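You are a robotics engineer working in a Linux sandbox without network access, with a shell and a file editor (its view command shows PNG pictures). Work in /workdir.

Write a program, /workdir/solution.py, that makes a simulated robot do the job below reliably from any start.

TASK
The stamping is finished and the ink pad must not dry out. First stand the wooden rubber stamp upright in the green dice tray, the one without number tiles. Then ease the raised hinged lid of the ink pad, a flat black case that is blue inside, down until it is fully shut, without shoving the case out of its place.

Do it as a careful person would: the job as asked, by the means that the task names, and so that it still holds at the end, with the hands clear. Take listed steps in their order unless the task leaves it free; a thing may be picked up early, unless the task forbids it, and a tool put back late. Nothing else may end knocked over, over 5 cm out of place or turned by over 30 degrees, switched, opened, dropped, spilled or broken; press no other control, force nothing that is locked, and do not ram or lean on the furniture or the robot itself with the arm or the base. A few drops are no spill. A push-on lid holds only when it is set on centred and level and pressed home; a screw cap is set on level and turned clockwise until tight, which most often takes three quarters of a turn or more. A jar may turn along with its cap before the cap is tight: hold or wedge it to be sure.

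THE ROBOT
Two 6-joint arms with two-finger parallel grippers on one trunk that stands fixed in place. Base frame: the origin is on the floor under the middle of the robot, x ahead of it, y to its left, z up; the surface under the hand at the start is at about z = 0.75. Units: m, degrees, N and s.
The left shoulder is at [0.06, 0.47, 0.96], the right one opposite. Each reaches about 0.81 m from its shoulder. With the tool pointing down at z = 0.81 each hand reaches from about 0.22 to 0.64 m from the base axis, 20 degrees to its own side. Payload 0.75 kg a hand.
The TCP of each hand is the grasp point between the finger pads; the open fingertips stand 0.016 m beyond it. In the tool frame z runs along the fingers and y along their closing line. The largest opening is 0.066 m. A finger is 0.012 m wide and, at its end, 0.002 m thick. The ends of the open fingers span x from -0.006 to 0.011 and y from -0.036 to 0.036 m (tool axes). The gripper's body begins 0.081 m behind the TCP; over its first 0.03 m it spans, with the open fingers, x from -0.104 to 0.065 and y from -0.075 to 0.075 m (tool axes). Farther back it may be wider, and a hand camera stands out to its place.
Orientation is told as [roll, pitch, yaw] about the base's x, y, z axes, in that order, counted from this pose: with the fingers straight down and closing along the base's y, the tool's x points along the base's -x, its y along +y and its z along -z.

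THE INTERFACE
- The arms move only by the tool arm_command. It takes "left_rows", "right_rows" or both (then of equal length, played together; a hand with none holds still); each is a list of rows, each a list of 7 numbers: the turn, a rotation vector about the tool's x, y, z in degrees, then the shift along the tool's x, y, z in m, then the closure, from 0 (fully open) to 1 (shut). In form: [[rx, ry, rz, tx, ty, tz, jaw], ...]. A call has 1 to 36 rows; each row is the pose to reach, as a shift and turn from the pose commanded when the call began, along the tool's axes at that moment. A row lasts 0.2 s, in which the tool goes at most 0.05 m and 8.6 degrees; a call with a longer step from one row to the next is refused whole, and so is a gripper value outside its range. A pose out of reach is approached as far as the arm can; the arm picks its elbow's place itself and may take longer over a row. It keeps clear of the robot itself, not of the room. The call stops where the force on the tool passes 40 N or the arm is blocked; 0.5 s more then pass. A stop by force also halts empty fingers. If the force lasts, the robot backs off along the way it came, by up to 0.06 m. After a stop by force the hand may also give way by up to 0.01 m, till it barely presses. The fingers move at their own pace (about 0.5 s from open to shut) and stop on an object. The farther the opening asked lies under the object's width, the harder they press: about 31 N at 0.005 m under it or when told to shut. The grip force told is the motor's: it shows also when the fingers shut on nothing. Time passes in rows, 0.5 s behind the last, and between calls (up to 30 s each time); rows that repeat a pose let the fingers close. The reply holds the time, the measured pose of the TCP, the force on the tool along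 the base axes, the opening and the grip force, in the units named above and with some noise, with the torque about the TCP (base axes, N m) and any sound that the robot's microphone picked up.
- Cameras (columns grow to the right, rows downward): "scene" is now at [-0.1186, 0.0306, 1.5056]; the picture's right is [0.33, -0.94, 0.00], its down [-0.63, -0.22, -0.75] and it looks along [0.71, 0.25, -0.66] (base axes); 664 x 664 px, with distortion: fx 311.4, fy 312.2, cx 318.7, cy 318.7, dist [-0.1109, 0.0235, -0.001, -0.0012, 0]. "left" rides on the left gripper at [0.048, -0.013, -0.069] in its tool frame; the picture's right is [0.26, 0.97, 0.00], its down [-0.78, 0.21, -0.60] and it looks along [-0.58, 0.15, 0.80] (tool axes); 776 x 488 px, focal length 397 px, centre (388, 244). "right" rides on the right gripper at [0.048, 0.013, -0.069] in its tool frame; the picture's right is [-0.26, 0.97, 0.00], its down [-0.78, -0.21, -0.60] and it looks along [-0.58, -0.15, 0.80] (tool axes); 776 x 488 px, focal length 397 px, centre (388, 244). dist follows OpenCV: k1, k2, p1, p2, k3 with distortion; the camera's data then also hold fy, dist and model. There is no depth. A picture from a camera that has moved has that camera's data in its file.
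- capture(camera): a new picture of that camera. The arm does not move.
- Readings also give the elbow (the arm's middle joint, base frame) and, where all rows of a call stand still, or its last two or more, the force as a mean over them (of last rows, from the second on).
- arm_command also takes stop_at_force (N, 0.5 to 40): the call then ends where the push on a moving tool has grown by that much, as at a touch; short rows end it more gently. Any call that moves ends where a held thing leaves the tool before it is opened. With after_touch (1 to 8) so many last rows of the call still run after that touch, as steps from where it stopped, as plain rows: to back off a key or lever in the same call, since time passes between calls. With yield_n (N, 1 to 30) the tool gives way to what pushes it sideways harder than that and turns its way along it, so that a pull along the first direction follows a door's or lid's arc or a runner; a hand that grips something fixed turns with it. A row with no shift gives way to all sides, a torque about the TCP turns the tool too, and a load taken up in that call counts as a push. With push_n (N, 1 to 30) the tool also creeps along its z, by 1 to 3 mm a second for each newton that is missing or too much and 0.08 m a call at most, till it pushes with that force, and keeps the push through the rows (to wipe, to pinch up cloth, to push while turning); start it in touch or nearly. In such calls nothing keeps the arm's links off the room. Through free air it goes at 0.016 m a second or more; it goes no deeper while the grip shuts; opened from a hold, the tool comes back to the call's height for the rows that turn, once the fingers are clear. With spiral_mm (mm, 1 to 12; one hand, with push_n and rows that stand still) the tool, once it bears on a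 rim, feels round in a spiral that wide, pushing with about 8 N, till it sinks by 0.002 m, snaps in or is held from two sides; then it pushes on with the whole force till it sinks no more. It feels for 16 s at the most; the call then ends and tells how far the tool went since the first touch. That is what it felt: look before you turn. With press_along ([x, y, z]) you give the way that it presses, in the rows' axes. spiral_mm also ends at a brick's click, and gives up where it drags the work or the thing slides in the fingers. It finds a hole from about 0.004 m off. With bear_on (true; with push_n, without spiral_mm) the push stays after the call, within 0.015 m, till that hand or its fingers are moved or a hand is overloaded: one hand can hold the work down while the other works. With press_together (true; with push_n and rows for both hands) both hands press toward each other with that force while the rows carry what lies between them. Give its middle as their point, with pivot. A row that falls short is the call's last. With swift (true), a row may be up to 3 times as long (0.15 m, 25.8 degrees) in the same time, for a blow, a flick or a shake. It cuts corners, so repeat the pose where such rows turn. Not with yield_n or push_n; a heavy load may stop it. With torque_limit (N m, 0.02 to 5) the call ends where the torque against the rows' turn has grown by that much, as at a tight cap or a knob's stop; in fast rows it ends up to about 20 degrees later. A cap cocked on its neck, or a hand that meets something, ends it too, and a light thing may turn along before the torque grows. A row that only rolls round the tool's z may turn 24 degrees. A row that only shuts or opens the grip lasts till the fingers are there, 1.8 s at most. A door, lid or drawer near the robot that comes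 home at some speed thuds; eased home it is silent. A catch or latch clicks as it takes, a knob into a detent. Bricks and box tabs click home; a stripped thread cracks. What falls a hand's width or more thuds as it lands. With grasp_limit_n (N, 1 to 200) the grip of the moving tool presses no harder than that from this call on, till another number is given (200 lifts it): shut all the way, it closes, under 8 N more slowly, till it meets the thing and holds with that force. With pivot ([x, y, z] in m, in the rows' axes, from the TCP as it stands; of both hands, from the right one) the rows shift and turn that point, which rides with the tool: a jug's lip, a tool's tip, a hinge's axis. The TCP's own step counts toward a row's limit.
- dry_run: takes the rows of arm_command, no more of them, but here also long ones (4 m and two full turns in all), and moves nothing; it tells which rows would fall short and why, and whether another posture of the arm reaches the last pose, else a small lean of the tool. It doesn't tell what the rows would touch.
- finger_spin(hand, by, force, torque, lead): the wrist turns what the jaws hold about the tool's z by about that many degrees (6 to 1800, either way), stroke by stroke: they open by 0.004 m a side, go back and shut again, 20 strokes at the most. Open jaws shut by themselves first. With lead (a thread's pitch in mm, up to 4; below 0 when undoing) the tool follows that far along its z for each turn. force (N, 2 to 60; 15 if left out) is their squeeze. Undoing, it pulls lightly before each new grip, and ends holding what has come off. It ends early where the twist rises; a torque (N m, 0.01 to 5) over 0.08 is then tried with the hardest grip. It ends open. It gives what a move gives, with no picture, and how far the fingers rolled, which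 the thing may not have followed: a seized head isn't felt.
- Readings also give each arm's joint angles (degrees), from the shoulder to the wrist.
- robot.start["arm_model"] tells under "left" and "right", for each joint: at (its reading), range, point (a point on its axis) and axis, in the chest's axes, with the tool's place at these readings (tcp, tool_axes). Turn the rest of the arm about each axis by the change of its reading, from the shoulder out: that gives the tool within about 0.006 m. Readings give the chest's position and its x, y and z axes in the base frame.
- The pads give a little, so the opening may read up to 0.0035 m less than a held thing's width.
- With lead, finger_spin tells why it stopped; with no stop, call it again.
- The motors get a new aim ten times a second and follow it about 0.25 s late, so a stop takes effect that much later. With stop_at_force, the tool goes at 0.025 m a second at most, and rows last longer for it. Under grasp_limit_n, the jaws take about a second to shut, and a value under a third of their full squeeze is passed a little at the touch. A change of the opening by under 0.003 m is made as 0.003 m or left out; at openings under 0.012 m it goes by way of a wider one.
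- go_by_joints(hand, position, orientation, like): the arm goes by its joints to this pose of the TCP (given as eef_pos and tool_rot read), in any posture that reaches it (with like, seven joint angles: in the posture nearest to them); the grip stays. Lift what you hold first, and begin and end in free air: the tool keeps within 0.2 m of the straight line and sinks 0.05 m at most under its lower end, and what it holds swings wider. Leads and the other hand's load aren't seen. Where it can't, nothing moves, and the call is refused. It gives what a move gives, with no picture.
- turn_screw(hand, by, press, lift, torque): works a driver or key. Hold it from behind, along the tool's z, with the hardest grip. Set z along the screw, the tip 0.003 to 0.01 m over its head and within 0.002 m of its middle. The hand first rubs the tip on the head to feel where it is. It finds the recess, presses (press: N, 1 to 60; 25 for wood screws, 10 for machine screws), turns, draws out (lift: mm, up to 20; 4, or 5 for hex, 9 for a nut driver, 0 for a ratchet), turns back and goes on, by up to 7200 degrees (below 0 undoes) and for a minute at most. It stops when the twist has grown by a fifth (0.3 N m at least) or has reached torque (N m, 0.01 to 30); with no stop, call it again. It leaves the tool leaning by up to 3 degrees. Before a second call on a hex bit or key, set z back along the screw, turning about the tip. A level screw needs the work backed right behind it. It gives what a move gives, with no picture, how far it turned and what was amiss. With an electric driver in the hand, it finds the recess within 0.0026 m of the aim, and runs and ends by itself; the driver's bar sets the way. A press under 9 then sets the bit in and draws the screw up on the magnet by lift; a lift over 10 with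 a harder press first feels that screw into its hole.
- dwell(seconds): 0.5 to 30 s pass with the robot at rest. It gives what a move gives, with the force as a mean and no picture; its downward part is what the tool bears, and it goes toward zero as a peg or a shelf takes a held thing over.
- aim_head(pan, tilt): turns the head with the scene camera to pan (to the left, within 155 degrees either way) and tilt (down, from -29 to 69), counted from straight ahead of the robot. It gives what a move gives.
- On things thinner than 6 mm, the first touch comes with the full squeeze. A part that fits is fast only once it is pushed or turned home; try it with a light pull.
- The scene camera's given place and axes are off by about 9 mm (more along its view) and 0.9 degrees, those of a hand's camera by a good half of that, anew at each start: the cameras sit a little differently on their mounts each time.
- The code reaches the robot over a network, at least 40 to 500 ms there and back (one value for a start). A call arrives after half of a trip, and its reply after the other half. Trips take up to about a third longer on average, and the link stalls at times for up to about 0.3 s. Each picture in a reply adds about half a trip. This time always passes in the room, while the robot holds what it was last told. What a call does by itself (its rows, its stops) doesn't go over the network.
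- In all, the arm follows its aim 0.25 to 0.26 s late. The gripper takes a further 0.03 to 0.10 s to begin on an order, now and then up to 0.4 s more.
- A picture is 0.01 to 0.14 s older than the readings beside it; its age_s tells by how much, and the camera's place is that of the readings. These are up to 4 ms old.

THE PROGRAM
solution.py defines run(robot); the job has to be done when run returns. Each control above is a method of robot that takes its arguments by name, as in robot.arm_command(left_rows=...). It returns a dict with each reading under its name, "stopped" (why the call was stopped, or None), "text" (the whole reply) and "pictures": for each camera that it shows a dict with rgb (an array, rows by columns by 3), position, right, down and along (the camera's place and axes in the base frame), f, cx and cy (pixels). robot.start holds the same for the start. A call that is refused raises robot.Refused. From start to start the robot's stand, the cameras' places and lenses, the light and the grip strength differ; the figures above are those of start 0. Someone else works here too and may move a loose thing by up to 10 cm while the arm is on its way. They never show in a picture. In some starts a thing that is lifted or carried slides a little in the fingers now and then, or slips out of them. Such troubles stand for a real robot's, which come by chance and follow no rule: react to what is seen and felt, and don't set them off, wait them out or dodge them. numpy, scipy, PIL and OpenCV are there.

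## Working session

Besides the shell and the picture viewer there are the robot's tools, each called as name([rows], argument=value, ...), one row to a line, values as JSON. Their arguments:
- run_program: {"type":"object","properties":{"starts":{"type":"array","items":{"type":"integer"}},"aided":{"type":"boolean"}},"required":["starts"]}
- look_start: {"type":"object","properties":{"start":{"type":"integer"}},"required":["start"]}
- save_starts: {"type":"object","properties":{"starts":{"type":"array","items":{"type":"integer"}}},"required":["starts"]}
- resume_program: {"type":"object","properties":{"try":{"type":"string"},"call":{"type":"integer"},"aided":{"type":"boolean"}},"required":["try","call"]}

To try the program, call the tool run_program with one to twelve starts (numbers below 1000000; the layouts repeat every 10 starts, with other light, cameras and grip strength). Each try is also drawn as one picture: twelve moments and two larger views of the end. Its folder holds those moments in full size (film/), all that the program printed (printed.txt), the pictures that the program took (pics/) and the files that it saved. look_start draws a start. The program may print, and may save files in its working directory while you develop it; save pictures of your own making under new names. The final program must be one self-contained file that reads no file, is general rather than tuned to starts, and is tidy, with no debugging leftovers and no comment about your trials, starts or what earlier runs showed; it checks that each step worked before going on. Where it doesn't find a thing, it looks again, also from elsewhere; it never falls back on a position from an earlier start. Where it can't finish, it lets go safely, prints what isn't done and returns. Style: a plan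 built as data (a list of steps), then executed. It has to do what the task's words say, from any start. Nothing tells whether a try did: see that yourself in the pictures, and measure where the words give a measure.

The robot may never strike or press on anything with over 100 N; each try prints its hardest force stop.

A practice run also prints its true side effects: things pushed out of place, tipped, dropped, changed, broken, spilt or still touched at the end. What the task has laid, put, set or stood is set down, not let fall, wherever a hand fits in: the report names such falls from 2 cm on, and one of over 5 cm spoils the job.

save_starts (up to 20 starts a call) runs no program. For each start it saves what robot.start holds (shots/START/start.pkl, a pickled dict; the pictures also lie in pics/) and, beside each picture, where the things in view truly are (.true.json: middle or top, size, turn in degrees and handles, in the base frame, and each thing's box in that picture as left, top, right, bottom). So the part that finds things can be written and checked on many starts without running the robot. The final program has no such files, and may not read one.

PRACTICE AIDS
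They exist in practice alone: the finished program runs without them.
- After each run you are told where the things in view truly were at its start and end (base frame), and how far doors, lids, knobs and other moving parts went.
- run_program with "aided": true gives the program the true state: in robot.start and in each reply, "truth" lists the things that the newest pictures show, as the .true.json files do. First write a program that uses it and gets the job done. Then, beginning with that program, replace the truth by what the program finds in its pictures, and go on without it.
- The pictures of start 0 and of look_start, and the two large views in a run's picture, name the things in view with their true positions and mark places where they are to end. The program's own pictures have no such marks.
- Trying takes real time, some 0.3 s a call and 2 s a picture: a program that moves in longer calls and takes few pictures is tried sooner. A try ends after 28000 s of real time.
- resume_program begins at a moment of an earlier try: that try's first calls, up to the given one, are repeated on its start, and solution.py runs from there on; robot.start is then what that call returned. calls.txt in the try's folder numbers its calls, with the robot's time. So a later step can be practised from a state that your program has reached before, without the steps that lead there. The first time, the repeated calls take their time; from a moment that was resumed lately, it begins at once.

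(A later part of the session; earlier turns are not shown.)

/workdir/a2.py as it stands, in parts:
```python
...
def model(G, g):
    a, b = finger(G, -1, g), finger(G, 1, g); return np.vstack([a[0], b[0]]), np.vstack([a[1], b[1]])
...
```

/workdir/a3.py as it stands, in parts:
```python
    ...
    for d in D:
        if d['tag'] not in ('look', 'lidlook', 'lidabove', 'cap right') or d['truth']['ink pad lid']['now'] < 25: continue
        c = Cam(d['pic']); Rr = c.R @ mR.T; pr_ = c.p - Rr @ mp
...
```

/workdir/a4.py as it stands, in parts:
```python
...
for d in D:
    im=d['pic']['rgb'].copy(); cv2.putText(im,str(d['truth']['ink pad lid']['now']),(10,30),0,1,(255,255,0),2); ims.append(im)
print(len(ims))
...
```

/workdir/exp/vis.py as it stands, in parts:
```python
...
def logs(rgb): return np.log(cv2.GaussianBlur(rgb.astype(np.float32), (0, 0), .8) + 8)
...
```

View /workdir/view/m.png

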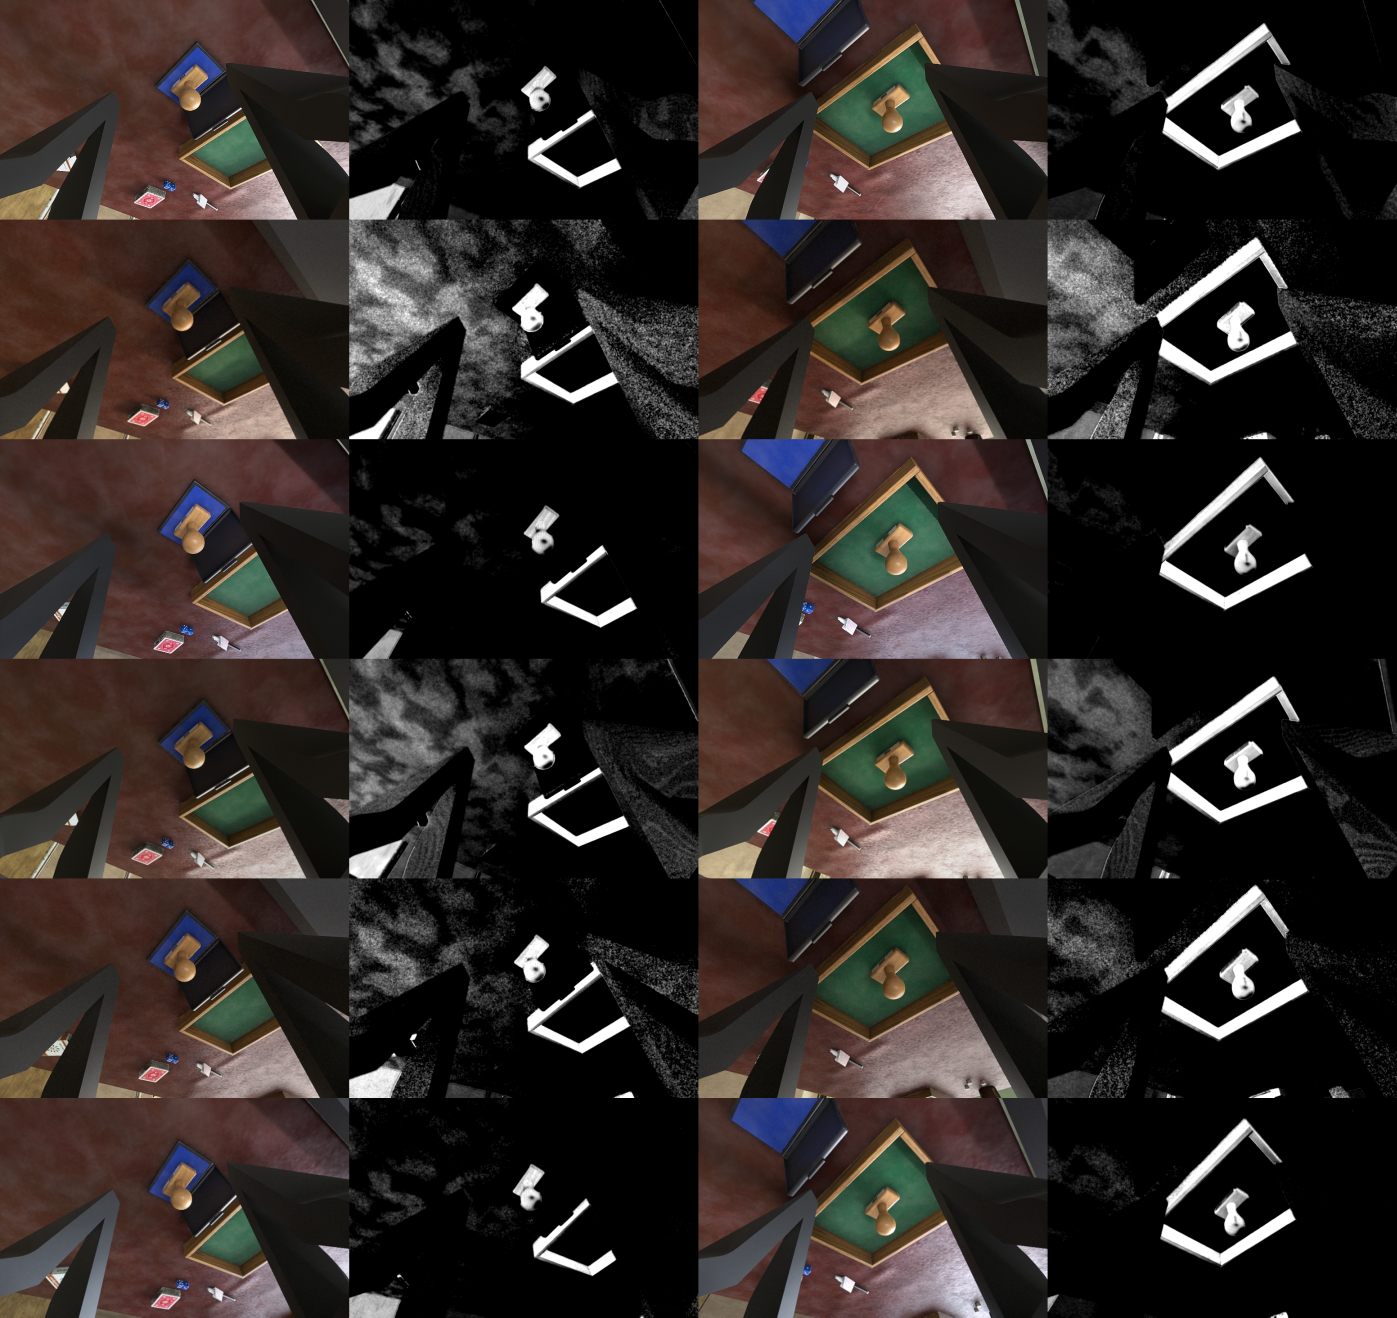

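```bash
mkdir -p /workdir/src && cd /workdir && cat > src/1_head.py <<'E'
"""Stand the rubber stamp in the green dice tray, then ease the ink pad's lid shut.

Things are found by fitting the outlines of simple solid models to colour edges in the
pictures. The head camera gives rough places; the hand camera, calibrated on the fingers
that it sees, gives places relative to the hand. Lengths are in m, angles in degrees.
"""
from dataclasses import dataclass, replace
from functools import cached_property
from itertools import product

import cv2
import numpy as np
from scipy.ndimage import map_coordinates
from scipy.optimize import least_squares
from scipy.spatial.transform import Rotation


class Trouble(Exception):
    """A step did not work."""


# ---------------------------------------------------------------- geometry

X, Y, Z = np.eye(3)


def turn(vector):
    return Rotation.from_rotvec(vector, degrees=True).as_matrix()


def turn_vector(matrix):
    return Rotation.from_matrix(matrix).as_rotvec(degrees=True)


def unit(vector):
    return vector / np.maximum(np.linalg.norm(vector, axis=-1, keepdims=True), 1e-12)


def bearing(vector):
    return np.degrees(np.arctan2(vector[1], vector[0]))


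def angle_between(a, b):
    return np.degrees(np.arccos(np.clip(unit(a) @ unit(b), -1, 1)))


@dataclass(frozen=True)
class Pose:
    place: np.ndarray
    axes: np.ndarray
    lid: float = 0.0

    def carry(self, points):
        """From this pose's own axes to the outer ones."""
        return np.asarray(points) @ self.axes.T + self.place

    def local(self, points):
        return (np.asarray(points) - self.place) @ self.axes

    def shifted(self, shift):
        return replace(self, place=self.place + shift)

    def __matmul__(self, inner):
        return Pose(self.carry(inner.place), self.axes @ inner.axes, inner.lid)

    @property
    def inverse(self):
        return Pose(-self.place @ self.axes, self.axes.T)

    def toward(self, other, part):
        swing = turn(part * turn_vector(other.axes @ self.axes.T))
        return Pose(self.place + part * (other.place - self.place), swing @ self.axes)


def box(xs, ys, zs):
    return np.array(list(product(xs, ys, zs)), float)


def rounded_box(xs, ys, zs, radius):
    """A box whose edges are cut back as if rounded."""
    corners = box(xs, ys, zs)
    inward = np.sign(corners.mean(0) - corners) * radius
    return np.vstack([corners + inward * cut for cut in (*(1 - np.eye(3)), *(0.3 + 0.7 * np.eye(3)))])


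def lathe(profile):
    """Rings of points about the z axis, from (height, radius) pairs."""
    angles = np.radians(np.arange(0, 360, 15))
    return np.array([[r * np.cos(a), r * np.sin(a), z] for z, r in profile for a in angles])


E
cat > src/3_vision.py <<'E'
# ---------------------------------------------------------------- pictures

def ramp(values, low, high):
    return np.clip((values - low) / (high - low), 0, 1).astype(np.float32)


COLOURS = {  # each from the logarithms of red, green and blue to a likeness between 0 and 1
    "blue": lambda r, g, b: ramp(b - np.maximum(r, g), 0.2, 0.75),
    "green": lambda r, g, b: ramp(np.minimum(g - r, g - b + 0.2), -0.05, 0.3),
    "wood": lambda r, g, b: ramp(np.minimum(g - b, r - g + 0.2), 0.05, 0.35),
    "grey": lambda r, g, b: 1 - ramp(np.maximum(r, g) - np.minimum(np.minimum(r, g), b), 0.05, 0.3),
}


def log_colours(rgb):
    return np.log(cv2.GaussianBlur(rgb.astype(np.float32), (0, 0), 0.8) + 8)


def sample(image, pixels):
    return map_coordinates(image, [pixels[..., 1], pixels[..., 0]], order=1, mode="nearest")


def camera_pose(picture):
    axes = np.column_stack([picture["right"], picture["down"], picture["along"]])
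    return Pose(np.array(picture["position"], float), Rotation.from_matrix(axes).as_matrix())


class View:
    """A picture and where it was taken from.

    A hand's camera is placed by the tool's reading, which is turned by `skew` about the TCP
    to give the true attitude, and by the camera's `mount` on the tool.
    """

    def __init__(self, picture, holder=None, mount=None, skew=np.eye(3), cast=0.0, fingers=()):
        self.holder = holder or camera_pose(picture)
        self.mount = mount or Pose(np.zeros(3), np.eye(3))
        self.skew = skew
        self.focal = np.array([picture["f"], picture.get("fy", picture["f"])])
        self.centre = np.array([picture["cx"], picture["cy"]])
        self.radial = np.array(picture.get("dist", np.zeros(5)))[:2]
        self.logs = log_colours(picture["rgb"]) - np.float32(cast)
        self.size = np.array(self.logs.shape[1::-1])
        self.likeness = {}
        self.covered = self.mask([self.camera().inverse @ self.tool()].pop().carry(part) for part in ()) if False else None
        self.fingers = fingers

    def tool(self, skew=None):
        return Pose(self.holder.place, (self.skew if skew is None else skew) @ self.holder.axes)

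    def camera(self, skew=None):
        return self.tool(skew) @ self.mount

    def colour(self, name):
        if name not in self.likeness:
            self.likeness[name] = COLOURS[name](*np.moveaxis(self.logs, 2, 0))
        return self.likeness[name]

    def project(self, points, skew=None):
        seen = self.camera(skew).local(points)
        flat = seen[..., :2] / np.maximum(seen[..., 2:], 0.005)
        square = np.minimum((flat ** 2).sum(-1, keepdims=True), 4)
        return flat * (1 + self.radial[0] * square + self.radial[1] * square ** 2) * self.focal + self.centre

    def on_level(self, pixels, height):
        """The points at that height that show at these pixels."""
        flat = bent = (np.asarray(pixels) - self.centre) / self.focal
        for _ in range(8):
            square = (flat ** 2).sum(-1, keepdims=True)
            flat = bent / (1 + self.radial[0] * square + self.radial[1] * square ** 2)
        camera = self.camera()
        rays = np.concatenate([flat, np.ones_like(flat[..., :1])], -1) @ camera.axes.T
        return camera.place + rays * (height - camera.place[2]) / np.minimum(rays[..., 2:], -0.05)

    def mask(self, parts):
        image = np.zeros(self.size[::-1], np.uint8)
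        for part in parts:
            cv2.fillConvexPoly(image, cv2.convexHull(np.round(self.project(part)).astype(np.int32)), 1)
        return image

    @cached_property
    def hidden(self):
        """Where the fingers or the picture's border keep an edge from being seen."""
        image = self.mask(self.tool().carry(part) for part in self.fingers)
        image[[0, -1]] = image[:, [0, -1]] = 1
        return cv2.dilate(image, np.ones((9, 9), np.uint8))

    def pick(self, image, pixels):
        pixels = np.clip(np.round(pixels), 0, self.size - 1).astype(int)
        return image[pixels[..., 1], pixels[..., 0]]


@dataclass
class Outline:
    """Points along a layer's visible outline, each lying between two corners of its parts."""
    first: np.ndarray
    second: np.ndarray
    share: np.ndarray
    normals: np.ndarray

    def points(self, layer):
        corners = np.vstack(layer.parts)
        return corners[self.first] * (1 - self.share[:, None]) + corners[self.second] * self.share[:, None]


def trace(view, layer, spacing=4.0, clip=True):
    pieces, offset = [], 0
    for part in layer.parts:
        pixels = view.project(part).astype(np.float32)
        hull = cv2.convexHull(pixels, returnPoints=False).ravel()
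        sides = pixels[np.roll(hull, -1)] - pixels[hull]
        lengths = np.linalg.norm(sides, axis=1)
        ends = np.cumsum(lengths)
        along = np.linspace(0, ends[-1], int(np.clip(ends[-1] / spacing, 16, 600)), endpoint=False)
        side = np.minimum(np.searchsorted(ends, along, side="right"), len(hull) - 1)
        share = 1 - (ends[side] - along) / np.maximum(lengths[side], 1e-6)
        pieces.append((offset + hull[side], offset + np.roll(hull, -1)[side], share,
                       unit(sides[side][:, ::-1] * [1, -1])))
        offset += len(part)
    outline = Outline(*map(np.concatenate, zip(*pieces)))
    pixels = view.project(outline.points(layer))
    seen = view.pick(view.mask(layer.parts + layer.blockers), pixels + 2 * outline.normals) == 0
    seen &= view.pick(view.mask(layer.blockers), pixels - 2 * outline.normals) == 0
    if clip:
        seen &= view.pick(view.hidden, pixels) == 0
    return Outline(outline.first[seen], outline.second[seen], outline.share[seen], outline.normals[seen])


def snap(image, pixels, normals, reach):
    """The nearest clear outward fall of the image along each normal, and whether there is one."""
    steps = np.arange(-reach - 1.5, reach + 1.51, 0.5)
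    lines = pixels[:, None] + steps[:, None] * normals[:, None]
    tangents = (normals[:, ::-1] * [1, -1])[:, None]
    profile = np.mean([sample(image, lines + k * tangents) for k in (-1.5, 0, 1.5)], 0)
    fall, steps = profile[:, :-6] - profile[:, 6:], steps[3:-3]
    best = np.argmax(fall * (1 - 0.4 * (steps / reach) ** 2), 1)
    peak = fall[np.arange(len(fall)), best]
    weights = np.clip(fall - peak[:, None] / 2, 0, None) * (np.abs(steps - steps[best, None]) <= 2.5)
    offsets = (weights * steps).sum(1) / np.maximum(weights.sum(1), 1e-9)
    return pixels + offsets[:, None] * normals, peak > 0.15


@dataclass(frozen=True)
class Match:
    pose: Pose
    skew: np.ndarray
    support: float  # the share of the visible outline that lies on an edge
    count: int  # how many points of the outline lie on an edge


def fit(view, model, guess, place, attitude=(0, 0, 0), skew=0.0, lid=0.0, start=None, reaches=(10, 6, 4, 3)):
    """Bring the model's outline onto the picture's edges.

    place, attitude, skew and lid tell how far off the guess and the view's skew may be.
    """
    slack = np.concatenate([np.broadcast_to(s, n) for s, n in ((place, 3), (attitude, 3), (skew, 3), (lid, 1))])
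    free = slack > 0

    def state(x):
        change = np.zeros(10)
        change[free] = x * slack[free]
        pose = Pose(guess.place + change[:3], turn(change[3:6]) @ guess.axes, guess.lid + change[9])
        return pose, turn(change[6:9]) @ view.skew

    def misfit(x):
        pose, skewed = state(x)
        return np.concatenate([((view.project(o.points(layer), skewed) - edges) * o.normals).sum(1)[found]
                               for layer, o, (edges, found) in zip(model(pose), outlines, snapped)])

    def cost(x):
        errors = misfit(x) / scale
        return np.concatenate([np.sign(errors) * np.sqrt(np.log1p(errors ** 2)), x])

    start = start or guess
    x = np.r_[start.place - guess.place, turn_vector(start.axes @ guess.axes.T), 0, 0, 0, start.lid - guess.lid]
    x = x[free] / slack[free]
    for reach in reaches:
        pose, skewed = state(x)
        trial = view.skewed(skewed)
        layers = model(pose)
        outlines = [trace(trial, layer) for layer in layers]
        snapped = [snap(view.colour(layer.colour), trial.project(o.points(layer)), o.normals, reach)
                   for layer, o in zip(layers, outlines)]
        scale = max(reach / 4, 1.0)
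        x = least_squares(cost, x, method="lm", diff_step=None, max_nfev=25 * len(x), xtol=1e-4, ftol=1e-4).x
    count = int((np.abs(misfit(x)) < 1.5).sum())
    return Match(*state(x), count / max(sum(len(o.share) for o in outlines), 1), count)


def search(view, model, guesses, radius, step, keep=3):
    """Slide each guess over a level grid; the poses whose outlines have the most contrast."""
    ticks = np.arange(-round(radius / step), round(radius / step) + 1) * step
    shifts = box(ticks, ticks, [0])
    soft, ranked = {}, []
    for guess in guesses:
        contrast, count = np.zeros(len(shifts)), 1
        for layer in model(guess):
            if layer.colour not in soft:
                soft[layer.colour] = cv2.GaussianBlur(view.colour(layer.colour), (0, 0), 1.5)
            outline = trace(view, layer, spacing=8, clip=False)
            pixels = view.project(outline.points(layer) + shifts[:, None])
            fall = (view.pick(soft[layer.colour], pixels - 4 * outline.normals)
                    - view.pick(soft[layer.colour], pixels + 4 * outline.normals))
            contrast += (fall * (view.pick(view.hidden, pixels) == 0)).sum(1)
            count += len(outline.share)
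        ranked.append((contrast.max() / count, guess.shifted(shifts[contrast.argmax()])))
    return [pose for _, pose in sorted(ranked, key=lambda entry: -entry[0])[:keep]]


E
python3 - <<'E'
s=open('/workdir/src/3_vision.py').read()
s=s.replace("""        self.covered = self.mask([self.camera().inverse @ self.tool()].pop().carry(part) for part in ()) if False else None
""","")
s=s.replace('''    def tool(self, skew=None):''','''    def skewed(self, skew):
        other = copy(self)
        other.skew, other.hidden = skew, self.hidden
        return other

    def tool(self, skew=None):''')
s=s.replace(' diff_step=None,','')
open('/workdir/src/3_vision.py','w').write(s)
s=open('/workdir/src/1_head.py').read()
s=s.replace("from dataclasses","from copy import copy\nfrom dataclasses")
open('/workdir/src/1_head.py','w').write(s)
E
cat > src/2_models.py <<'E'
# ---------------------------------------------------------------- what the things look like

@dataclass(frozen=True)
class Layer:
    """Convex parts of one colour, and parts that may stand in front of them."""
    colour: str
    parts: list
    blockers: list


TABLE = 0.75

# The ink pad's axes: from the middle of the blue face, x along the hinge, y toward it, z up.
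PAD_HEIGHT = 0.012
HINGE = np.array([0, 0.0365, -0.003])
BLUE_FACE = box((-0.051, 0.051), (-0.0315, 0.0315), [0])
CASE = rounded_box((-0.055, 0.055), (-0.036, 0.036), (-0.012, -0.001), 0.002)
LID = rounded_box((-0.056, 0.056), (-0.0735, 0.0), (0.0, 0.009), 0.002)  # from the hinge, shut
TAB = box((-0.015, 0.015), (-0.078, -0.073), (0.002, 0.005))

# The stamp's axes: from the middle of its knob, x along its block, z away from its foot.
KNOB_HEIGHT = 0.061
BLOCK = rounded_box((-0.031, 0.031), (-0.016, 0.016), (-0.056, -0.040), 0.002)
NECK = lathe([(-0.040, 0.008), (-0.025, 0.007)])
KNOB = lathe([(-0.025, 0.007), (-0.006, 0.014), (0, 0.015), (0.005, 0.0142), (0.010, 0.011), (0.014, 0.006), (0.017, 0)])


def lid_pose(pad):
    return pad @ Pose(HINGE, turn(-pad.lid * X))


def ink_pad(pad):
    lid = [lid_pose(pad).carry(part) for part in (LID, TAB)]
    return [Layer("blue", [pad.carry(BLUE_FACE)], lid), Layer("grey", [pad.carry(CASE)] + lid, [])]


def rubber_stamp(stamp):
    return [Layer("wood", [stamp.carry(part) for part in (BLOCK, NECK, KNOB)], [])]


def finger_parts(gap, near, far, margin=0.0):
    """Both fingers in the tool's axes, between two distances back from their ends."""
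    return [np.array([[x, side * (gap / 2 + y), 0.016 - s] for s in (near, far)
                      for x in (-0.0009 - 0.314 * s - margin, 0.0086 + 0.225 * s + margin)
                      for y in (0.074 * s - margin, 0.0022 + 0.359 * s + margin)]) for side in (-1, 1)]


E
cat > exp/off.py <<'E'
import pickle,glob,sys,time
for f in sorted(glob.glob('/workdir/src/[123]_*.py')): exec(open(f).read())
np.set_printoptions(precision=4, suppress=True, linewidth=170)
DOWN=np.diag([-1.,1,-1])
def toolR(rpy): return Rotation.from_euler('xyz', rpy, degrees=True).as_matrix() @ DOWN
def load(run):
    L = pickle.load(open(f'/workdir/runs/{run}/log.pkl', 'rb')); out = []; last = None
    for tag, r in L:
        if 'clock' in r: last = r
        for cam, pic in r['pictures'].items():
            out.append(dict(tag=tag, cam=cam, pic=pic, rep=last, truth={(t['name'] + ('top' if 'top' in t else '')): t for t in r.get('truth', [])}))
    return out
def draw(view, model, pose, skew=None, im=None, rgb=None):
    v=view.skewed(view.skew if skew is None else skew)
    if im is None: im=(255*(rgb/255.)**.7).astype(np.uint8).copy()
    for layer,c in zip(model(pose),[(255,255,0),(0,255,255),(255,0,255)]):
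        o=trace(v,layer)
        for p in v.project(o.points(layer)): cv2.circle(im,(int(p[0]*16),int(p[1]*16)),12,c,-1,cv2.LINE_AA,4)
    return im
def show(ims,cols=2,scale=.8,name='view/m.png'):
    ims=list(ims)
    while len(ims)%cols: ims.append(ims[0]*0)
    M=np.vstack([np.hstack(ims[i:i+cols]) for i in range(0,len(ims),cols)])
    cv2.imwrite('/workdir/'+name, cv2.resize(M[...,::-1],None,fx=scale,fy=scale,interpolation=cv2.INTER_AREA if scale<1 else cv2.INTER_CUBIC))
E
cat > a6.py <<'E'
exec(open('exp/off.py').read())
I=Pose(np.zeros(3),np.eye(3))
def fingers_model(gap):
    return lambda pose: [Layer('grey',[pose.carry(p) for p in finger_parts(gap,0,.026)],[pose.carry(p) for p in finger_parts(gap,.024,.05,.001)])]
def prep(run):
    D=[d for d in load(run) if d['cam']=='right']
    ms=[Pose(np.array(d['rep']['right_eef_pos']),toolR(d['rep']['right_tool_rot'])).inverse@camera_pose(d['pic']) for d in D]
    told=Pose(np.mean([m.place for m in ms],0),Rotation.from_matrix([m.axes for m in ms]).mean().as_matrix())
    op=[d['pic'] for d in D if d['rep']['right_gripper_width']>.065]
    res=[]
    for pics in [op]+[[p] for p in op[:4]]:
        v=View(pics[0],I,told); own=v.mask(finger_parts(.066,.012,.05,-.003))>0
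        vs=[View(p,I,told) for p in pics]
        cast=np.median(np.vstack([w.logs[own] for w in vs])-np.vstack([w.logs[own] for w in vs])[:,1:2],0)
        vs=[View(p,I,told,cast=cast) for p in pics]
        v=vs[0]; v.likeness['grey']=np.mean([w.colour('grey') for w in vs],0)
        m=fingers_model(.066)
        g=search(v,m,[I.shifted(dz*Z) for dz in np.arange(-.012,.0121,.002)],.011,.001,1)[0]
        r=fit(v,m,I,.005,.3,start=g,reaches=(8,5,3))
        res.append((r.pose.inverse@told,cast))
        print(run,len(pics),np.round(((r.pose.inverse@told).place-told.place)*1e3,1),np.round(-turn_vector(r.pose.axes),2),round(r.support,2),r.count,cast)
    mount,cast=res[0]
    for d in D:
        d['view']=View(d['pic'],camera_pose(d['pic'])@told.inverse,mount,cast=cast,fingers=finger_parts(d['rep']['right_gripper_width'],0,.06))
    return D
if __name__=='__main__':
    A={}
    for run in ['006_start%d' % s for s in (0, 1, 2, 4, 5, 6)] + ['004_start3']:
        t=time.time(); A[run]=prep(run)
    pickle.dump(A,open('/tmp/A.pkl','wb'))
E
python3 a6.py; python3 a3.py | grep cal
```

```text
006_start0 8 [ 3.9  3.1 -6.4] [-0.31  0.15  0.32] 0.79 74 [ 0.0683  0.     -0.0948]
006_start0 1 [2.4 0.1 0. ] [ 0.18 -0.07 -0.73] 0.83 89 [ 0.0481  0.     -0.1105]
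006_start0 1 [ 4.2  3.2 -6.7] [-0.38  0.11  0.45] 0.65 61 [ 0.1151  0.     -0.1466]
006_start0 1 [ 4.7  2.9 -5.9] [-0.13 -0.04 -0.04] 0.6 56 [ 0.1143  0.     -0.1473]
006_start0 1 [ 2.7  1.  -1.3] [-0.01 -0.18  0.01] 0.54 56 [ 0.1149  0.     -0.1367]
006_start1 8 [2.9 3.4 1. ] [-0.22  0.22  0.21] 0.94 100 [ 0.1071  0.     -0.1424]
006_start1 1 [2.6 3.5 1.1] [-0.28  0.29  0.37] 0.83 88 [ 0.1224  0.     -0.1892]
006_start1 1 [3.5 3.5 0.7] [-0.31  0.01  0.54] 0.55 58 [ 0.1308  0.     -0.1613]
006_start1 1 [3.5 3.3 0.7] [-0.48 -0.04  0.51] 0.52 55 [ 0.1361  0.     -0.1585]
006_start1 1 [10.1  9.5 -8.9] [-0.05 -0.19  0.12] 0.43 37 [ 0.1522  0.     -0.1573]
006_start2 8 [-0.9 -0.8  6.5] [-0.09 -0.09 -0.33] 0.93 112 [ 0.0265  0.     -0.0173]
006_start2 1 [-1.  -1.2  7. ] [-0.17 -0.18 -0.53] 0.83 100 [ 0.013   0.     -0.0622]
006_start2 1 [-1.  -0.8  6.6] [-0.05 -0.02 -0.23] 0.75 90 [ 0.079   0.     -0.0726]
006_start2 1 [-1.2 -0.7  6.2] [-0.25  0.03  0.1 ] 0.58 68 [ 0.087   0.     -0.0777]
006_start2 1 [-3.7 -3.2 11.7] [-0.12  0.02  0.05] 0.53 72 [ 0.0984  0.     -0.0648]
006_start4 8 [ 3.4 -0.6 -6. ] [ 0.2  -0.1  -0.28] 0.99 95 [ 0.0545  0.     -0.1429]
006_start4 1 [ 3.6 -0.5 -6.1] [ 0.15 -0.29 -0.27] 0.81 77 [ 0.0585  0.     -0.1783]
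006_start4 1 [ 3.6 -0.5 -6.4] [ 0.01 -0.11  0.  ] 0.59 55 [ 0.0711  0.     -0.1523]
006_start4 1 [ 3.6 -0.5 -6.7] [ 0.01 -0.01 -0.12] 0.57 54 [ 0.0805  0.     -0.1557]
006_start4 1 [ 5.2  0.6 -9.4] [-0.05 -0.23 -0.18] 0.47 43 [ 0.0839  0.     -0.1455]
006_start5 8 [-2.4 -1.4 -0.2] [-0.02 -0.11  0.06] 0.99 104 [ 0.0616  0.     -0.0883]
006_start5 1 [-3.  -1.9  0.4] [-0.17  0.05 -0.02] 0.98 106 [ 0.0554  0.     -0.1256]
006_start5 1 [-2.3 -1.7  0.2] [-0.14 -0.15  0.18] 0.79 85 [ 0.1053  0.     -0.1742]
006_start5 1 [-2.3 -1.8  0.3] [-0.13 -0.1   0.05] 0.56 60 [ 0.1073  0.     -0.1693]
006_start5 1 [ 2.4  2.4 -8.1] [-0.15 -0.3  -0.01] 0.42 38 [ 0.112   0.     -0.1589]
006_start6 8 [ 3.9  3.1 -5.2] [ 0.05  0.08 -0.44] 0.94 90 [ 0.0415  0.     -0.0496]
006_start6 1 [ 3.7  3.1 -5.3] [-0.05  0.16 -0.42] 0.86 81 [ 0.019   0.     -0.0619]
006_start6 1 [ 4.5  3.2 -5.5] [ 0.06 -0.08 -0.4 ] 0.72 68 [ 0.1008  0.     -0.1009]
006_start6 1 [ 4.3  3.5 -5.4] [-0.   -0.11 -0.  ] 0.5 48 [ 0.0937  0.     -0.0952]
006_start6 1 [ 2.   1.4 -0.9] [ 0.1  -0.14 -0.03] 0.59 62 [ 0.0974  0.     -0.0864]
004_start3 2 [-3.2 -5.2  5.5] [0.   0.05 0.08] 1.0 122 [ 0.0108  0.     -0.061 ]
004_start3 1 [-3.1 -5.   5.5] [ 0.04 -0.04  0.14] 0.96 115 [ 0.0068  0.     -0.0584]
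004_start3 1 [-3.5 -5.8  5.5] [-0.27  0.27 -0.09] 0.92 112 [ 0.014   0.     -0.0666]
006_start0 cal [ 4.1  1.3 -7.6] [-1.12  0.28 -0.23] 0.99 single [ 4.   1.  -8.2] [-1.36  0.37 -0.28] 0.87
006_start1 cal [2.4 2.9 0.1] [-0.56  0.74  0.23] 0.97 single [2.7 2.8 0. ] [-0.67  0.38  0.17] 0.95
006_start2 cal [-0.7 -2.3  5.9] [-0.83 -0.07 -0.78] 1.0 single [-0.7 -2.1  6.2] [-0.65 -0.21 -0.78] 0.91
006_start4 cal [ 3.3 -1.  -6.6] [-0.05  0.12 -0.29] 0.95 single [ 3.6 -2.1 -7. ] [-0.49 -0.08 -0.7 ] 0.87
006_start5 cal [-2.4 -2.  -0.3] [-0.33 -0.06  0.01] 0.97 single [-2.4 -2.   0.1] [-0.26 -0.26 -0.1 ] 0.96
006_start6 cal [ 4.   2.  -6.3] [-0.48  0.24 -0.78] 0.95 single [ 3.7  2.  -6.5] [-0.58  0.36 -0.76] 0.95
004_start3 cal [-3.3 -5.9  5.3] [-0.34  0.09 -0.14] 0.96 single [-3.2 -5.9  5.3] [-0.36  0.04 -0.13] 0.97
```

```bash
cd /workdir && cat > a7.py <<'E'
exec(open('a6.py').read().split("if __name__")[0])
A=pickle.load(open('/tmp/A.pkl','rb'))
ims=[]
for run in ('006_start0','006_start1','006_start6'):
    D=A[run]; op=[d for d in D if d['rep']['right_gripper_width']>.065]
    d=op[0]; v=View(d['pic'],I,d['view'].mount)
    ims.append(draw(v,fingers_model(.066),I,rgb=d['pic']['rgb'])[100:400,150:650])
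    ims.append((np.dstack([d['view'].colour('grey')]*3)*255).astype(np.uint8)[100:400,150:650])
    ims.append((np.dstack([np.mean([e['view'].colour('grey') for e in op],0)]*3)*255).astype(np.uint8)[100:400,150:650])
show(ims,3,1)
E
python3 a7.py
```

```text
(no output)
```

View /workdir/view/m.png

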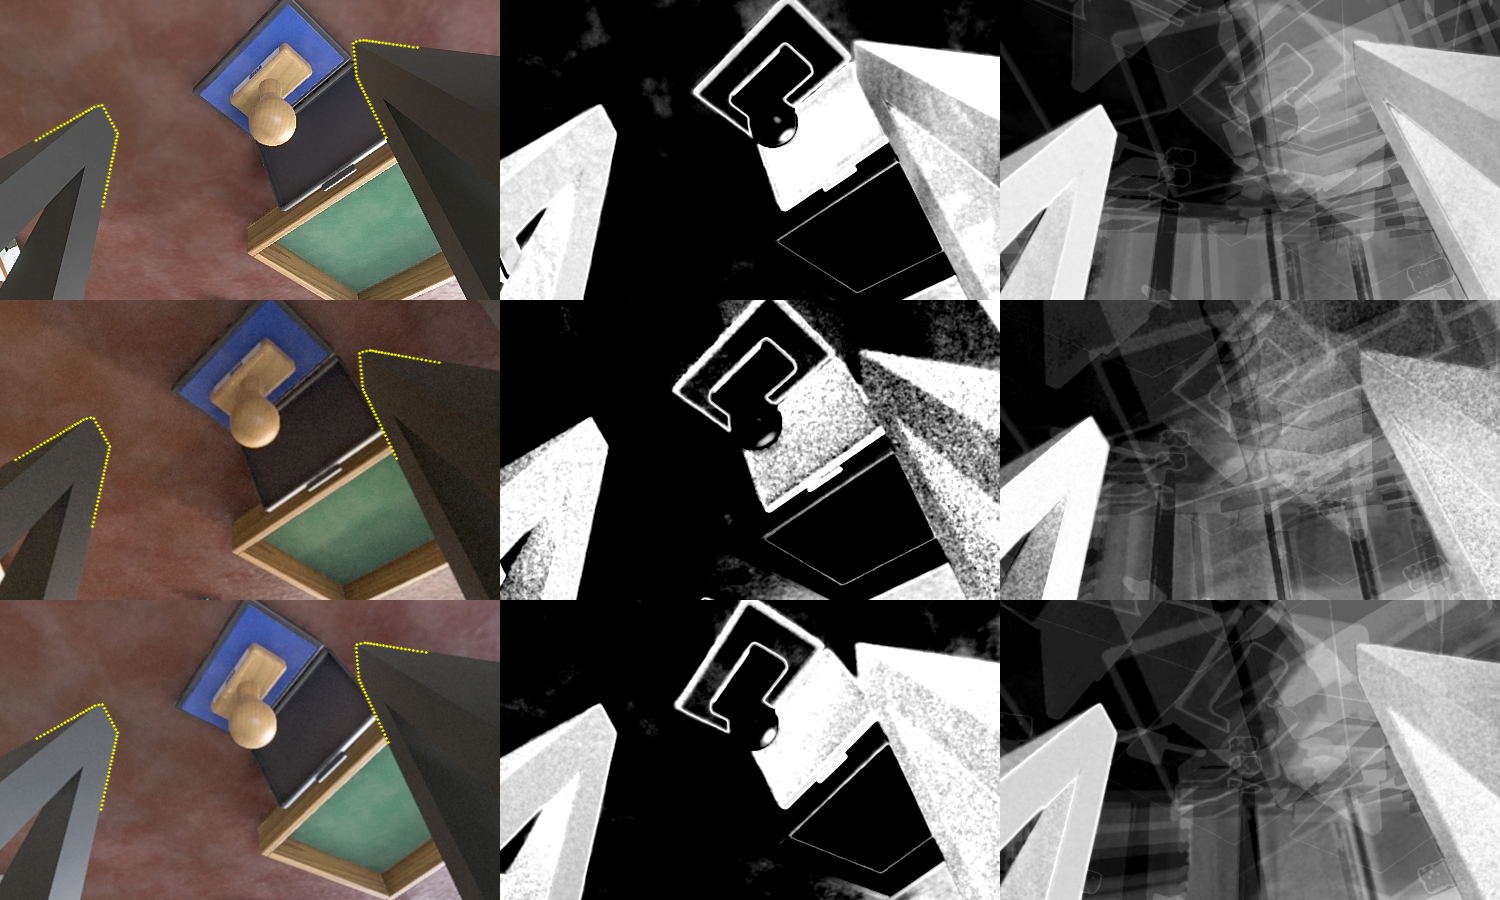

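```bash
cd /workdir && cat > a8.py <<'E'
exec(open('a6.py').read().split("if __name__")[0])
A=pickle.load(open('/tmp/A.pkl','rb'))
ims=[]; items=[]
for run,D in A.items():
    skew=np.eye(3); last=None
    for d in D:
        if not (d['tag'] in ('look','lidlook','lidabove') or run.startswith('004')): continue
        T=d['truth']; lid=T['ink pad lid']['now']
        true=Pose(np.array(T['ink pad']['centre'])+[0,0,.006],turn(T['ink pad']['yaw']*Z),lid)
        v=d['view']; t=time.time()
        if d['tag'] in('look','lidlook') or last is None:
            gs=search(v,ink_pad,[replace(true,axes=turn(a*Z)) for a in (-6,0,6)],.036,.003,2)
            m=max((fit(v,ink_pad,replace(g,axes=true.axes),.02,0,5,reaches=(14,10,6,4,3)) for g in gs),key=lambda m:m.count)
        else:
            v=v.skewed(skew); v.hidden=d['view'].hidden
            m=fit(v,ink_pad,true.shifted(last),.004,0,1.5,reaches=(14,10,6,4,3))
        skew=m.skew; last=m.pose.place-true.place
        print(run,d['tag'],lid,np.round(last*1e3,1),np.round(turn_vector(m.skew),1),round(m.support,2),m.count,round(time.time()-t,2))
        items.append((run,d,m))
        if run.startswith('004'): ims.append(draw(v,ink_pad,m.pose,m.skew,rgb=d['pic']['rgb'])[:400,50:600])
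pickle.dump(items,open('/tmp/pads.pkl','wb'))
show([ims[i] for i in (0,1,3,6,7,8,9,11,12)],3,.9)
E
python3 a8.py
```

```text
006_start0 look 111.3 [ 0.6 -3.  -3.4] [-1.7 -1.7  3.3] 0.88 199 0.1
006_start0 lidlook 111.4 [ 4.1 -1.9 -0.2] [-0.6 -2.9  3.9] 0.89 311 0.14
006_start0 lidabove 111.4 [ 2.7 -4.4 -1.7] [-1.3 -2.1  3.3] 0.87 298 0.05
006_start1 look 111.3 [  7.2 -10.2  -4.6] [ 2.2 -1.8  1.7] 0.83 206 0.1
006_start1 lidlook 111.4 [ 7.6 -8.  -5.1] [ 3.  -2.7  1.8] 0.8 293 0.14
006_start1 lidabove 111.4 [  4.6 -10.2  -6.7] [ 2.1 -2.1  1.6] 0.9 340 0.05
006_start2 look 111.3 [-1.  -1.1 -4.7] [-1.  -1.6  2.3] 0.83 205 0.1
006_start2 lidlook 111.4 [ 2.8 -4.1 -1.3] [-0.7 -2.7  2.9] 0.88 365 0.2
006_start2 lidabove 111.4 [ 1.3 -6.2 -3. ] [-1.2 -2.1  2.4] 0.88 312 0.05
006_start4 look 111.3 [-0.6 -2.  -0.8] [-2.  -2.9  4.3] 0.89 208 0.1
006_start4 lidlook 111.4 [ 1.  -1.6  1.2] [-1.5 -4.2  5.2] 0.89 349 0.14
006_start4 lidabove 111.4 [-5.2 -4.5  1.2] [-2.9 -2.3  4.2] 0.92 280 0.04
006_start5 look 111.3 [ 9.3 -8.1 -3.5] [ 3.6 -0.3 -2.1] 0.84 221 0.11
006_start5 lidlook 111.3 [ 7.2 -6.9 -4. ] [ 3.6 -1.  -2.6] 0.81 321 0.14
006_start5 lidabove 111.3 [ 3.9 -8.6 -5.7] [ 2.9 -0.2 -2.6] 0.83 297 0.06
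006_start6 look 111.3 [ 7.3 -3.3 -2. ] [3.3 0.9 0.6] 0.82 195 0.1
006_start6 lidlook 111.3 [ 4.2 -2.9 -3.1] [ 2.6 -0.1 -0.1] 0.86 313 0.13
006_start6 lidabove 111.3 [ 0.4 -4.3 -4.6] [ 2.   1.1 -0.1] 0.83 299 0.05
004_start3 cap right 111.3 [ 3.7 -3.9 -5.2] [ 1.4 -0.7 -1.1] 0.88 339 0.13
004_start3 cap right 111.3 [ 1.9 -5.2 -6.2] [ 1.3  0.2 -0.7] 0.89 266 0.05
004_start3 cap right 111.3 [ 2.5 -5.7 -4.8] [ 1.  -0.2 -0.7] 0.78 303 0.05
004_start3 cap right 111.3 [ 2.4 -5.7 -4.6] [ 1.   0.  -0.6] 0.77 295 0.05
004_start3 cap right 98.5 [ 1.5 -4.6 -5.6] [ 1.1 -0.2 -0.9] 0.74 284 0.06
004_start3 cap right 67.3 [  3.3   0.5 -10.9] [ 3.3 -0.3 -1.2] 0.63 217 0.08
004_start3 cap right 53.3 [-0.6  1.3 -6. ] [ 2.6 -0.4 -1.4] 0.94 236 0.04
004_start3 cap right 32.3 [-1.1  0.3 -6.5] [ 1.2 -0.  -1.4] 0.83 170 0.06
004_start3 cap right 20.1 [ 1.9 -0.5 -9.3] [-1.3 -0.1 -1.3] 0.83 159 0.05
004_start3 cap right 10.5 [ 1.4  2.9 -7.8] [ 0.  -0.4 -1.4] 0.86 125 0.05
004_start3 cap right 1.6 [ 3.9  2.6 -9.9] [-1.6 -0.4 -1.1] 0.8 118 0.05
004_start3 cap right -0.0 [  7.9   5.6 -12.6] [-2.5 -0.2 -1.1] 0.71 103 0.04
004_start3 cap right -0.0 [  2.1   8.9 -12.3] [ 2.1  0.6 -1.1] 0.84 132 0.04
```

View /workdir/view/m.png

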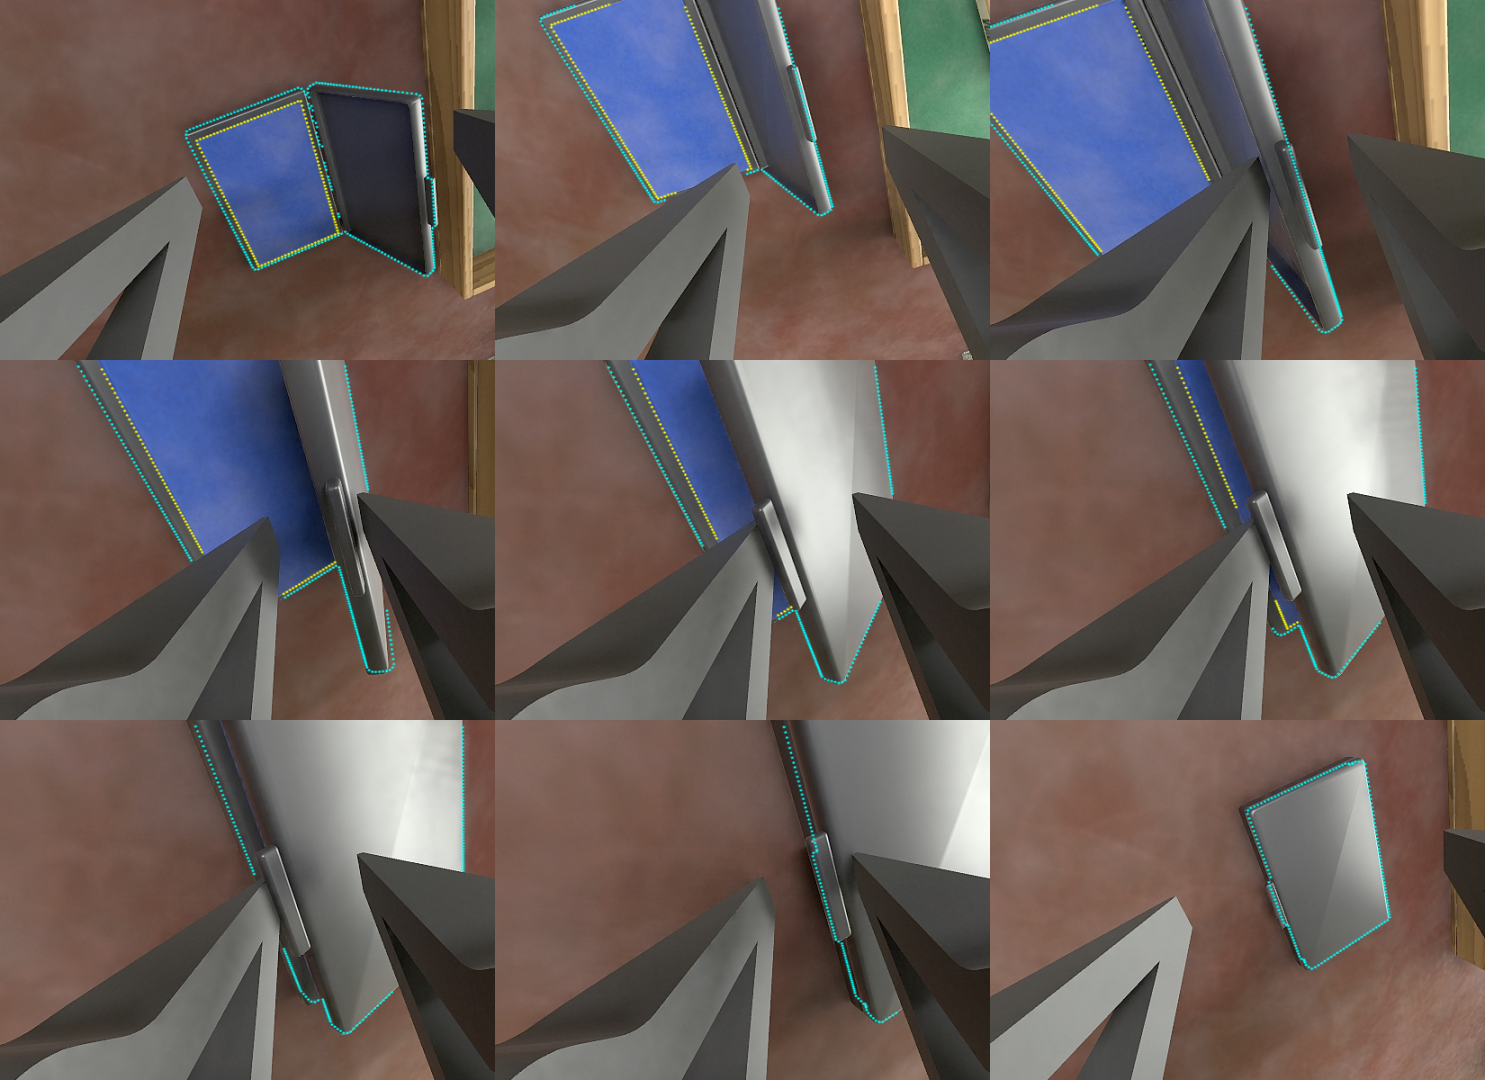

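```bash
cd /workdir && cat > exp/bundle.py <<'E'
from scipy.sparse import lil_matrix
def bundle(items, make, s0, ssig, sig, rounds=(4,3,3)):
    """items: (view, pose, skew); make(s)->model; sig: 10 slack"""
    sig=np.array(sig,float); free=sig>0; n=free.sum(); N=len(items); s0=np.array(s0,float); ssig=np.array(ssig,float)
    def state(i,x):
        v,g,sk=items[i]; c=np.zeros(10); c[free]=x*sig[free]
        return Pose(g.place+c[:3],turn(c[3:6])@g.axes,g.lid+c[9]),turn(c[6:9])@sk
    x=np.zeros(len(s0)+n*N); m=len(s0)
    for reach in rounds:
        model=make(s0+x[:m]*ssig); data=[]
        for i,(v,g,sk) in enumerate(items):
            p,s=state(i,x[m+n*i:m+n*i+n]); t=v.skewed(s); L=model(p); O=[trace(t,l) for l in L]
            data.append((O,[snap(v.colour(l.colour),t.project(o.points(l)),o.normals,reach) for l,o in zip(L,O)]))
        def per(x):
            model=make(s0+x[:m]*ssig); out=[]
            for i,(v,g,sk) in enumerate(items):
                p,s=state(i,x[m+n*i:m+n*i+n]); O,S=data[i]
                e=np.concatenate([((v.project(o.points(l),s)-q)*o.normals).sum(1)[f] for l,o,(q,f) in zip(model(p),O,S)])
                out.append(e)
            return out
        def cost(x): return np.concatenate([np.sign(e)*np.sqrt(np.log1p(e**2)) for e in per(x)]+[x])
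        ls=[len(e) for e in per(x)]; J=lil_matrix((sum(ls)+len(x),len(x)),dtype=int); r=0
        for i,l in enumerate(ls): J[r:r+l,:m]=1; J[r:r+l,m+n*i:m+n*i+n]=1; r+=l
        for k in range(len(x)): J[r+k,k]=1
        x=least_squares(cost,x,jac_sparsity=J,max_nfev=25,x_scale='jac').x
        e=np.concatenate(per(x)); print(reach,np.round((s0+x[:m]*ssig)*1e3,2),'in1',np.mean(np.abs(e)<1).round(3))
    return s0+x[:m]*ssig,[state(i,x[m+n*i:m+n*i+n]) for i in range(N)]
E
cat > a9.py <<'E'
exec(open('a6.py').read().split("if __name__")[0]); exec(open('exp/bundle.py').read())
P=pickle.load(open('/tmp/pads.pkl','rb'))
P=[p for p in P if p[2].pose.lid>5]
def make(s):
    bx,by,cx,cy,c0,c1,lx,l0,l1,z0,z1,tx,t1,tz0,tz1,bz=s
    B=box((-bx,bx),(-by,by),[bz]); C=rounded_box((-cx,cx),(-cy,cy),(c0,c1),.001); L=rounded_box((-lx,lx),(l0,l1),(z0,z1),.0015); T=rounded_box((-tx,tx),(t1,-.071),(tz0,tz1),.0008)
    def model(pad):
        lid=[lid_pose(pad).carry(p) for p in (L,T)]
        return [Layer('blue',[pad.carry(B)],lid),Layer('grey',[pad.carry(C)]+lid,[])]
    return model
s0=[.051,.0315,.055,.036,-.009,-.001,.056,-.0735,0,0,.008,.015,-.078,.002,.005,0]
ss=[.001,.001,1e-6,.001,.003,.002,.002,.002,.002,.002,.002,.002,.002,.002,.002,.001]
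s,st=bundle([(d['view'],m.pose,m.skew) for _,d,m in P],make,s0,ss,[.01]*3+[0]*3+[2]*3+[0],(5,4,3,3))
ims=[]
for (run,d,m),(p,sk) in zip(P,st):
    true=np.array(d['truth']['ink pad']['centre'])+[0,0,.006]
    print(run,d['tag'],p.lid,np.round((p.place-true)*1e3,1),np.round(turn_vector(sk),1))
    ims.append(draw(d['view'],make(s),p,sk,rgb=d['pic']['rgb'])[:350,150:550])
show([ims[i] for i in (1,2,4,5,21,24)],3,1.3)
E
time python3 a9.py
```

```text
5 [ 50.08  31.15  55.    35.95  -8.44  -4.89  53.95 -71.6   -0.27  -0.05   7.2   14.   -76.69   2.     6.04  -2.14] in1 0.957
4 [ 50.07  31.11  55.    35.89  -8.77  -5.4   54.   -71.21   0.66   0.09   7.09  14.65 -76.27   2.99   6.05  -2.61] in1 0.96
3 [ 50.06  31.11  55.    35.9   -8.89  -5.61  53.99 -71.04   0.82   0.14   7.13  14.75 -76.09   3.29   6.11  -2.8 ] in1 0.962
3 [ 50.06  31.11  55.    35.9   -8.93  -5.68  53.99 -70.97   0.88   0.16   7.15  14.77 -76.02   3.36   6.12  -2.87] in1 0.959
006_start0 look 111.3 [-1.7 -4.9  3.1] [-1.8 -1.5  3.5]
006_start0 lidlook 111.4 [-0.6 -2.2  3. ] [-0.7 -1.4  3.8]
006_start0 lidabove 111.4 [ 1.3 -1.7  3.5] [-0.6 -1.9  3.4]
006_start1 look 111.3 [  4.8 -11.1   2.4] [ 2.4 -1.7  1.9]
006_start1 lidlook 111.4 [ 2.7 -7.8 -1.9] [ 3.1 -1.3  1.7]
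006_start1 lidabove 111.4 [ 3.  -7.1 -2.3] [ 3.1 -1.6  1.7]
006_start2 look 111.3 [-3.4 -4.   1.6] [-1.3 -1.5  2.4]
006_start2 lidlook 111.4 [-1.4 -3.8  2.2] [-0.5 -1.5  2.8]
006_start2 lidabove 111.4 [ 0.4 -3.3  1.9] [-0.4 -2.   2.6]
006_start4 look 111.3 [-2.9 -3.4  5.8] [-1.9 -2.7  4.6]
006_start4 lidlook 111.4 [-3.6 -1.4  4.1] [-1.4 -2.7  5.2]
006_start4 lidabove 111.4 [-2.8 -1.2  4.5] [-1.7 -3.2  4.5]
006_start5 look 111.3 [  5.5 -10.6   2.8] [ 3.4  0.2 -1.9]
006_start5 lidlook 111.3 [ 2.6 -6.6 -0.4] [ 3.7  0.3 -2.6]
006_start5 lidabove 111.3 [ 2.9 -5.7 -1.1] [ 3.9  0.1 -2.4]
006_start6 look 111.3 [ 4.6 -6.1  4.4] [3.  1.  0.7]
006_start6 lidlook 111.3 [-0.3 -2.8  0.3] [ 2.7  1.3 -0.2]
006_start6 lidabove 111.3 [ 0.5 -1.1 -0.7] [3.2 1.1 0.1]
004_start3 cap right 111.3 [-0.3 -2.5 -0.9] [ 1.9  0.2 -0.8]
004_start3 cap right 111.3 [ 2.1 -2.  -1.2] [ 2.2 -0.  -0.4]
004_start3 cap right 111.3 [ 1.3 -3.1 -1.1] [ 2.1  0.1 -0.6]
004_start3 cap right 111.3 [ 1.4 -3.  -1.1] [ 2.1  0.1 -0.6]
004_start3 cap right 98.5 [ 0.6 -3.  -1.4] [ 1.9 -0.  -0.8]
004_start3 cap right 67.3 [-1.  -2.8 -1.5] [ 0.7 -0.3 -1.3]
004_start3 cap right 53.3 [-0.1 -0.9 -3.6] [ 1.  -0.3 -1.4]
004_start3 cap right 32.3 [ 1.1 -0.7 -4.3] [ 0.7 -0.2 -1.3]
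004_start3 cap right 20.1 [ 0.7  0.5 -4.1] [ 1.1 -0.3 -1.5]
004_start3 cap right 10.5 [ 2.4  2.1 -4.7] [ 0.7 -0.7 -1.9]
real	0m10.595s
user	0m10.391s
sys	0m0.396s
```

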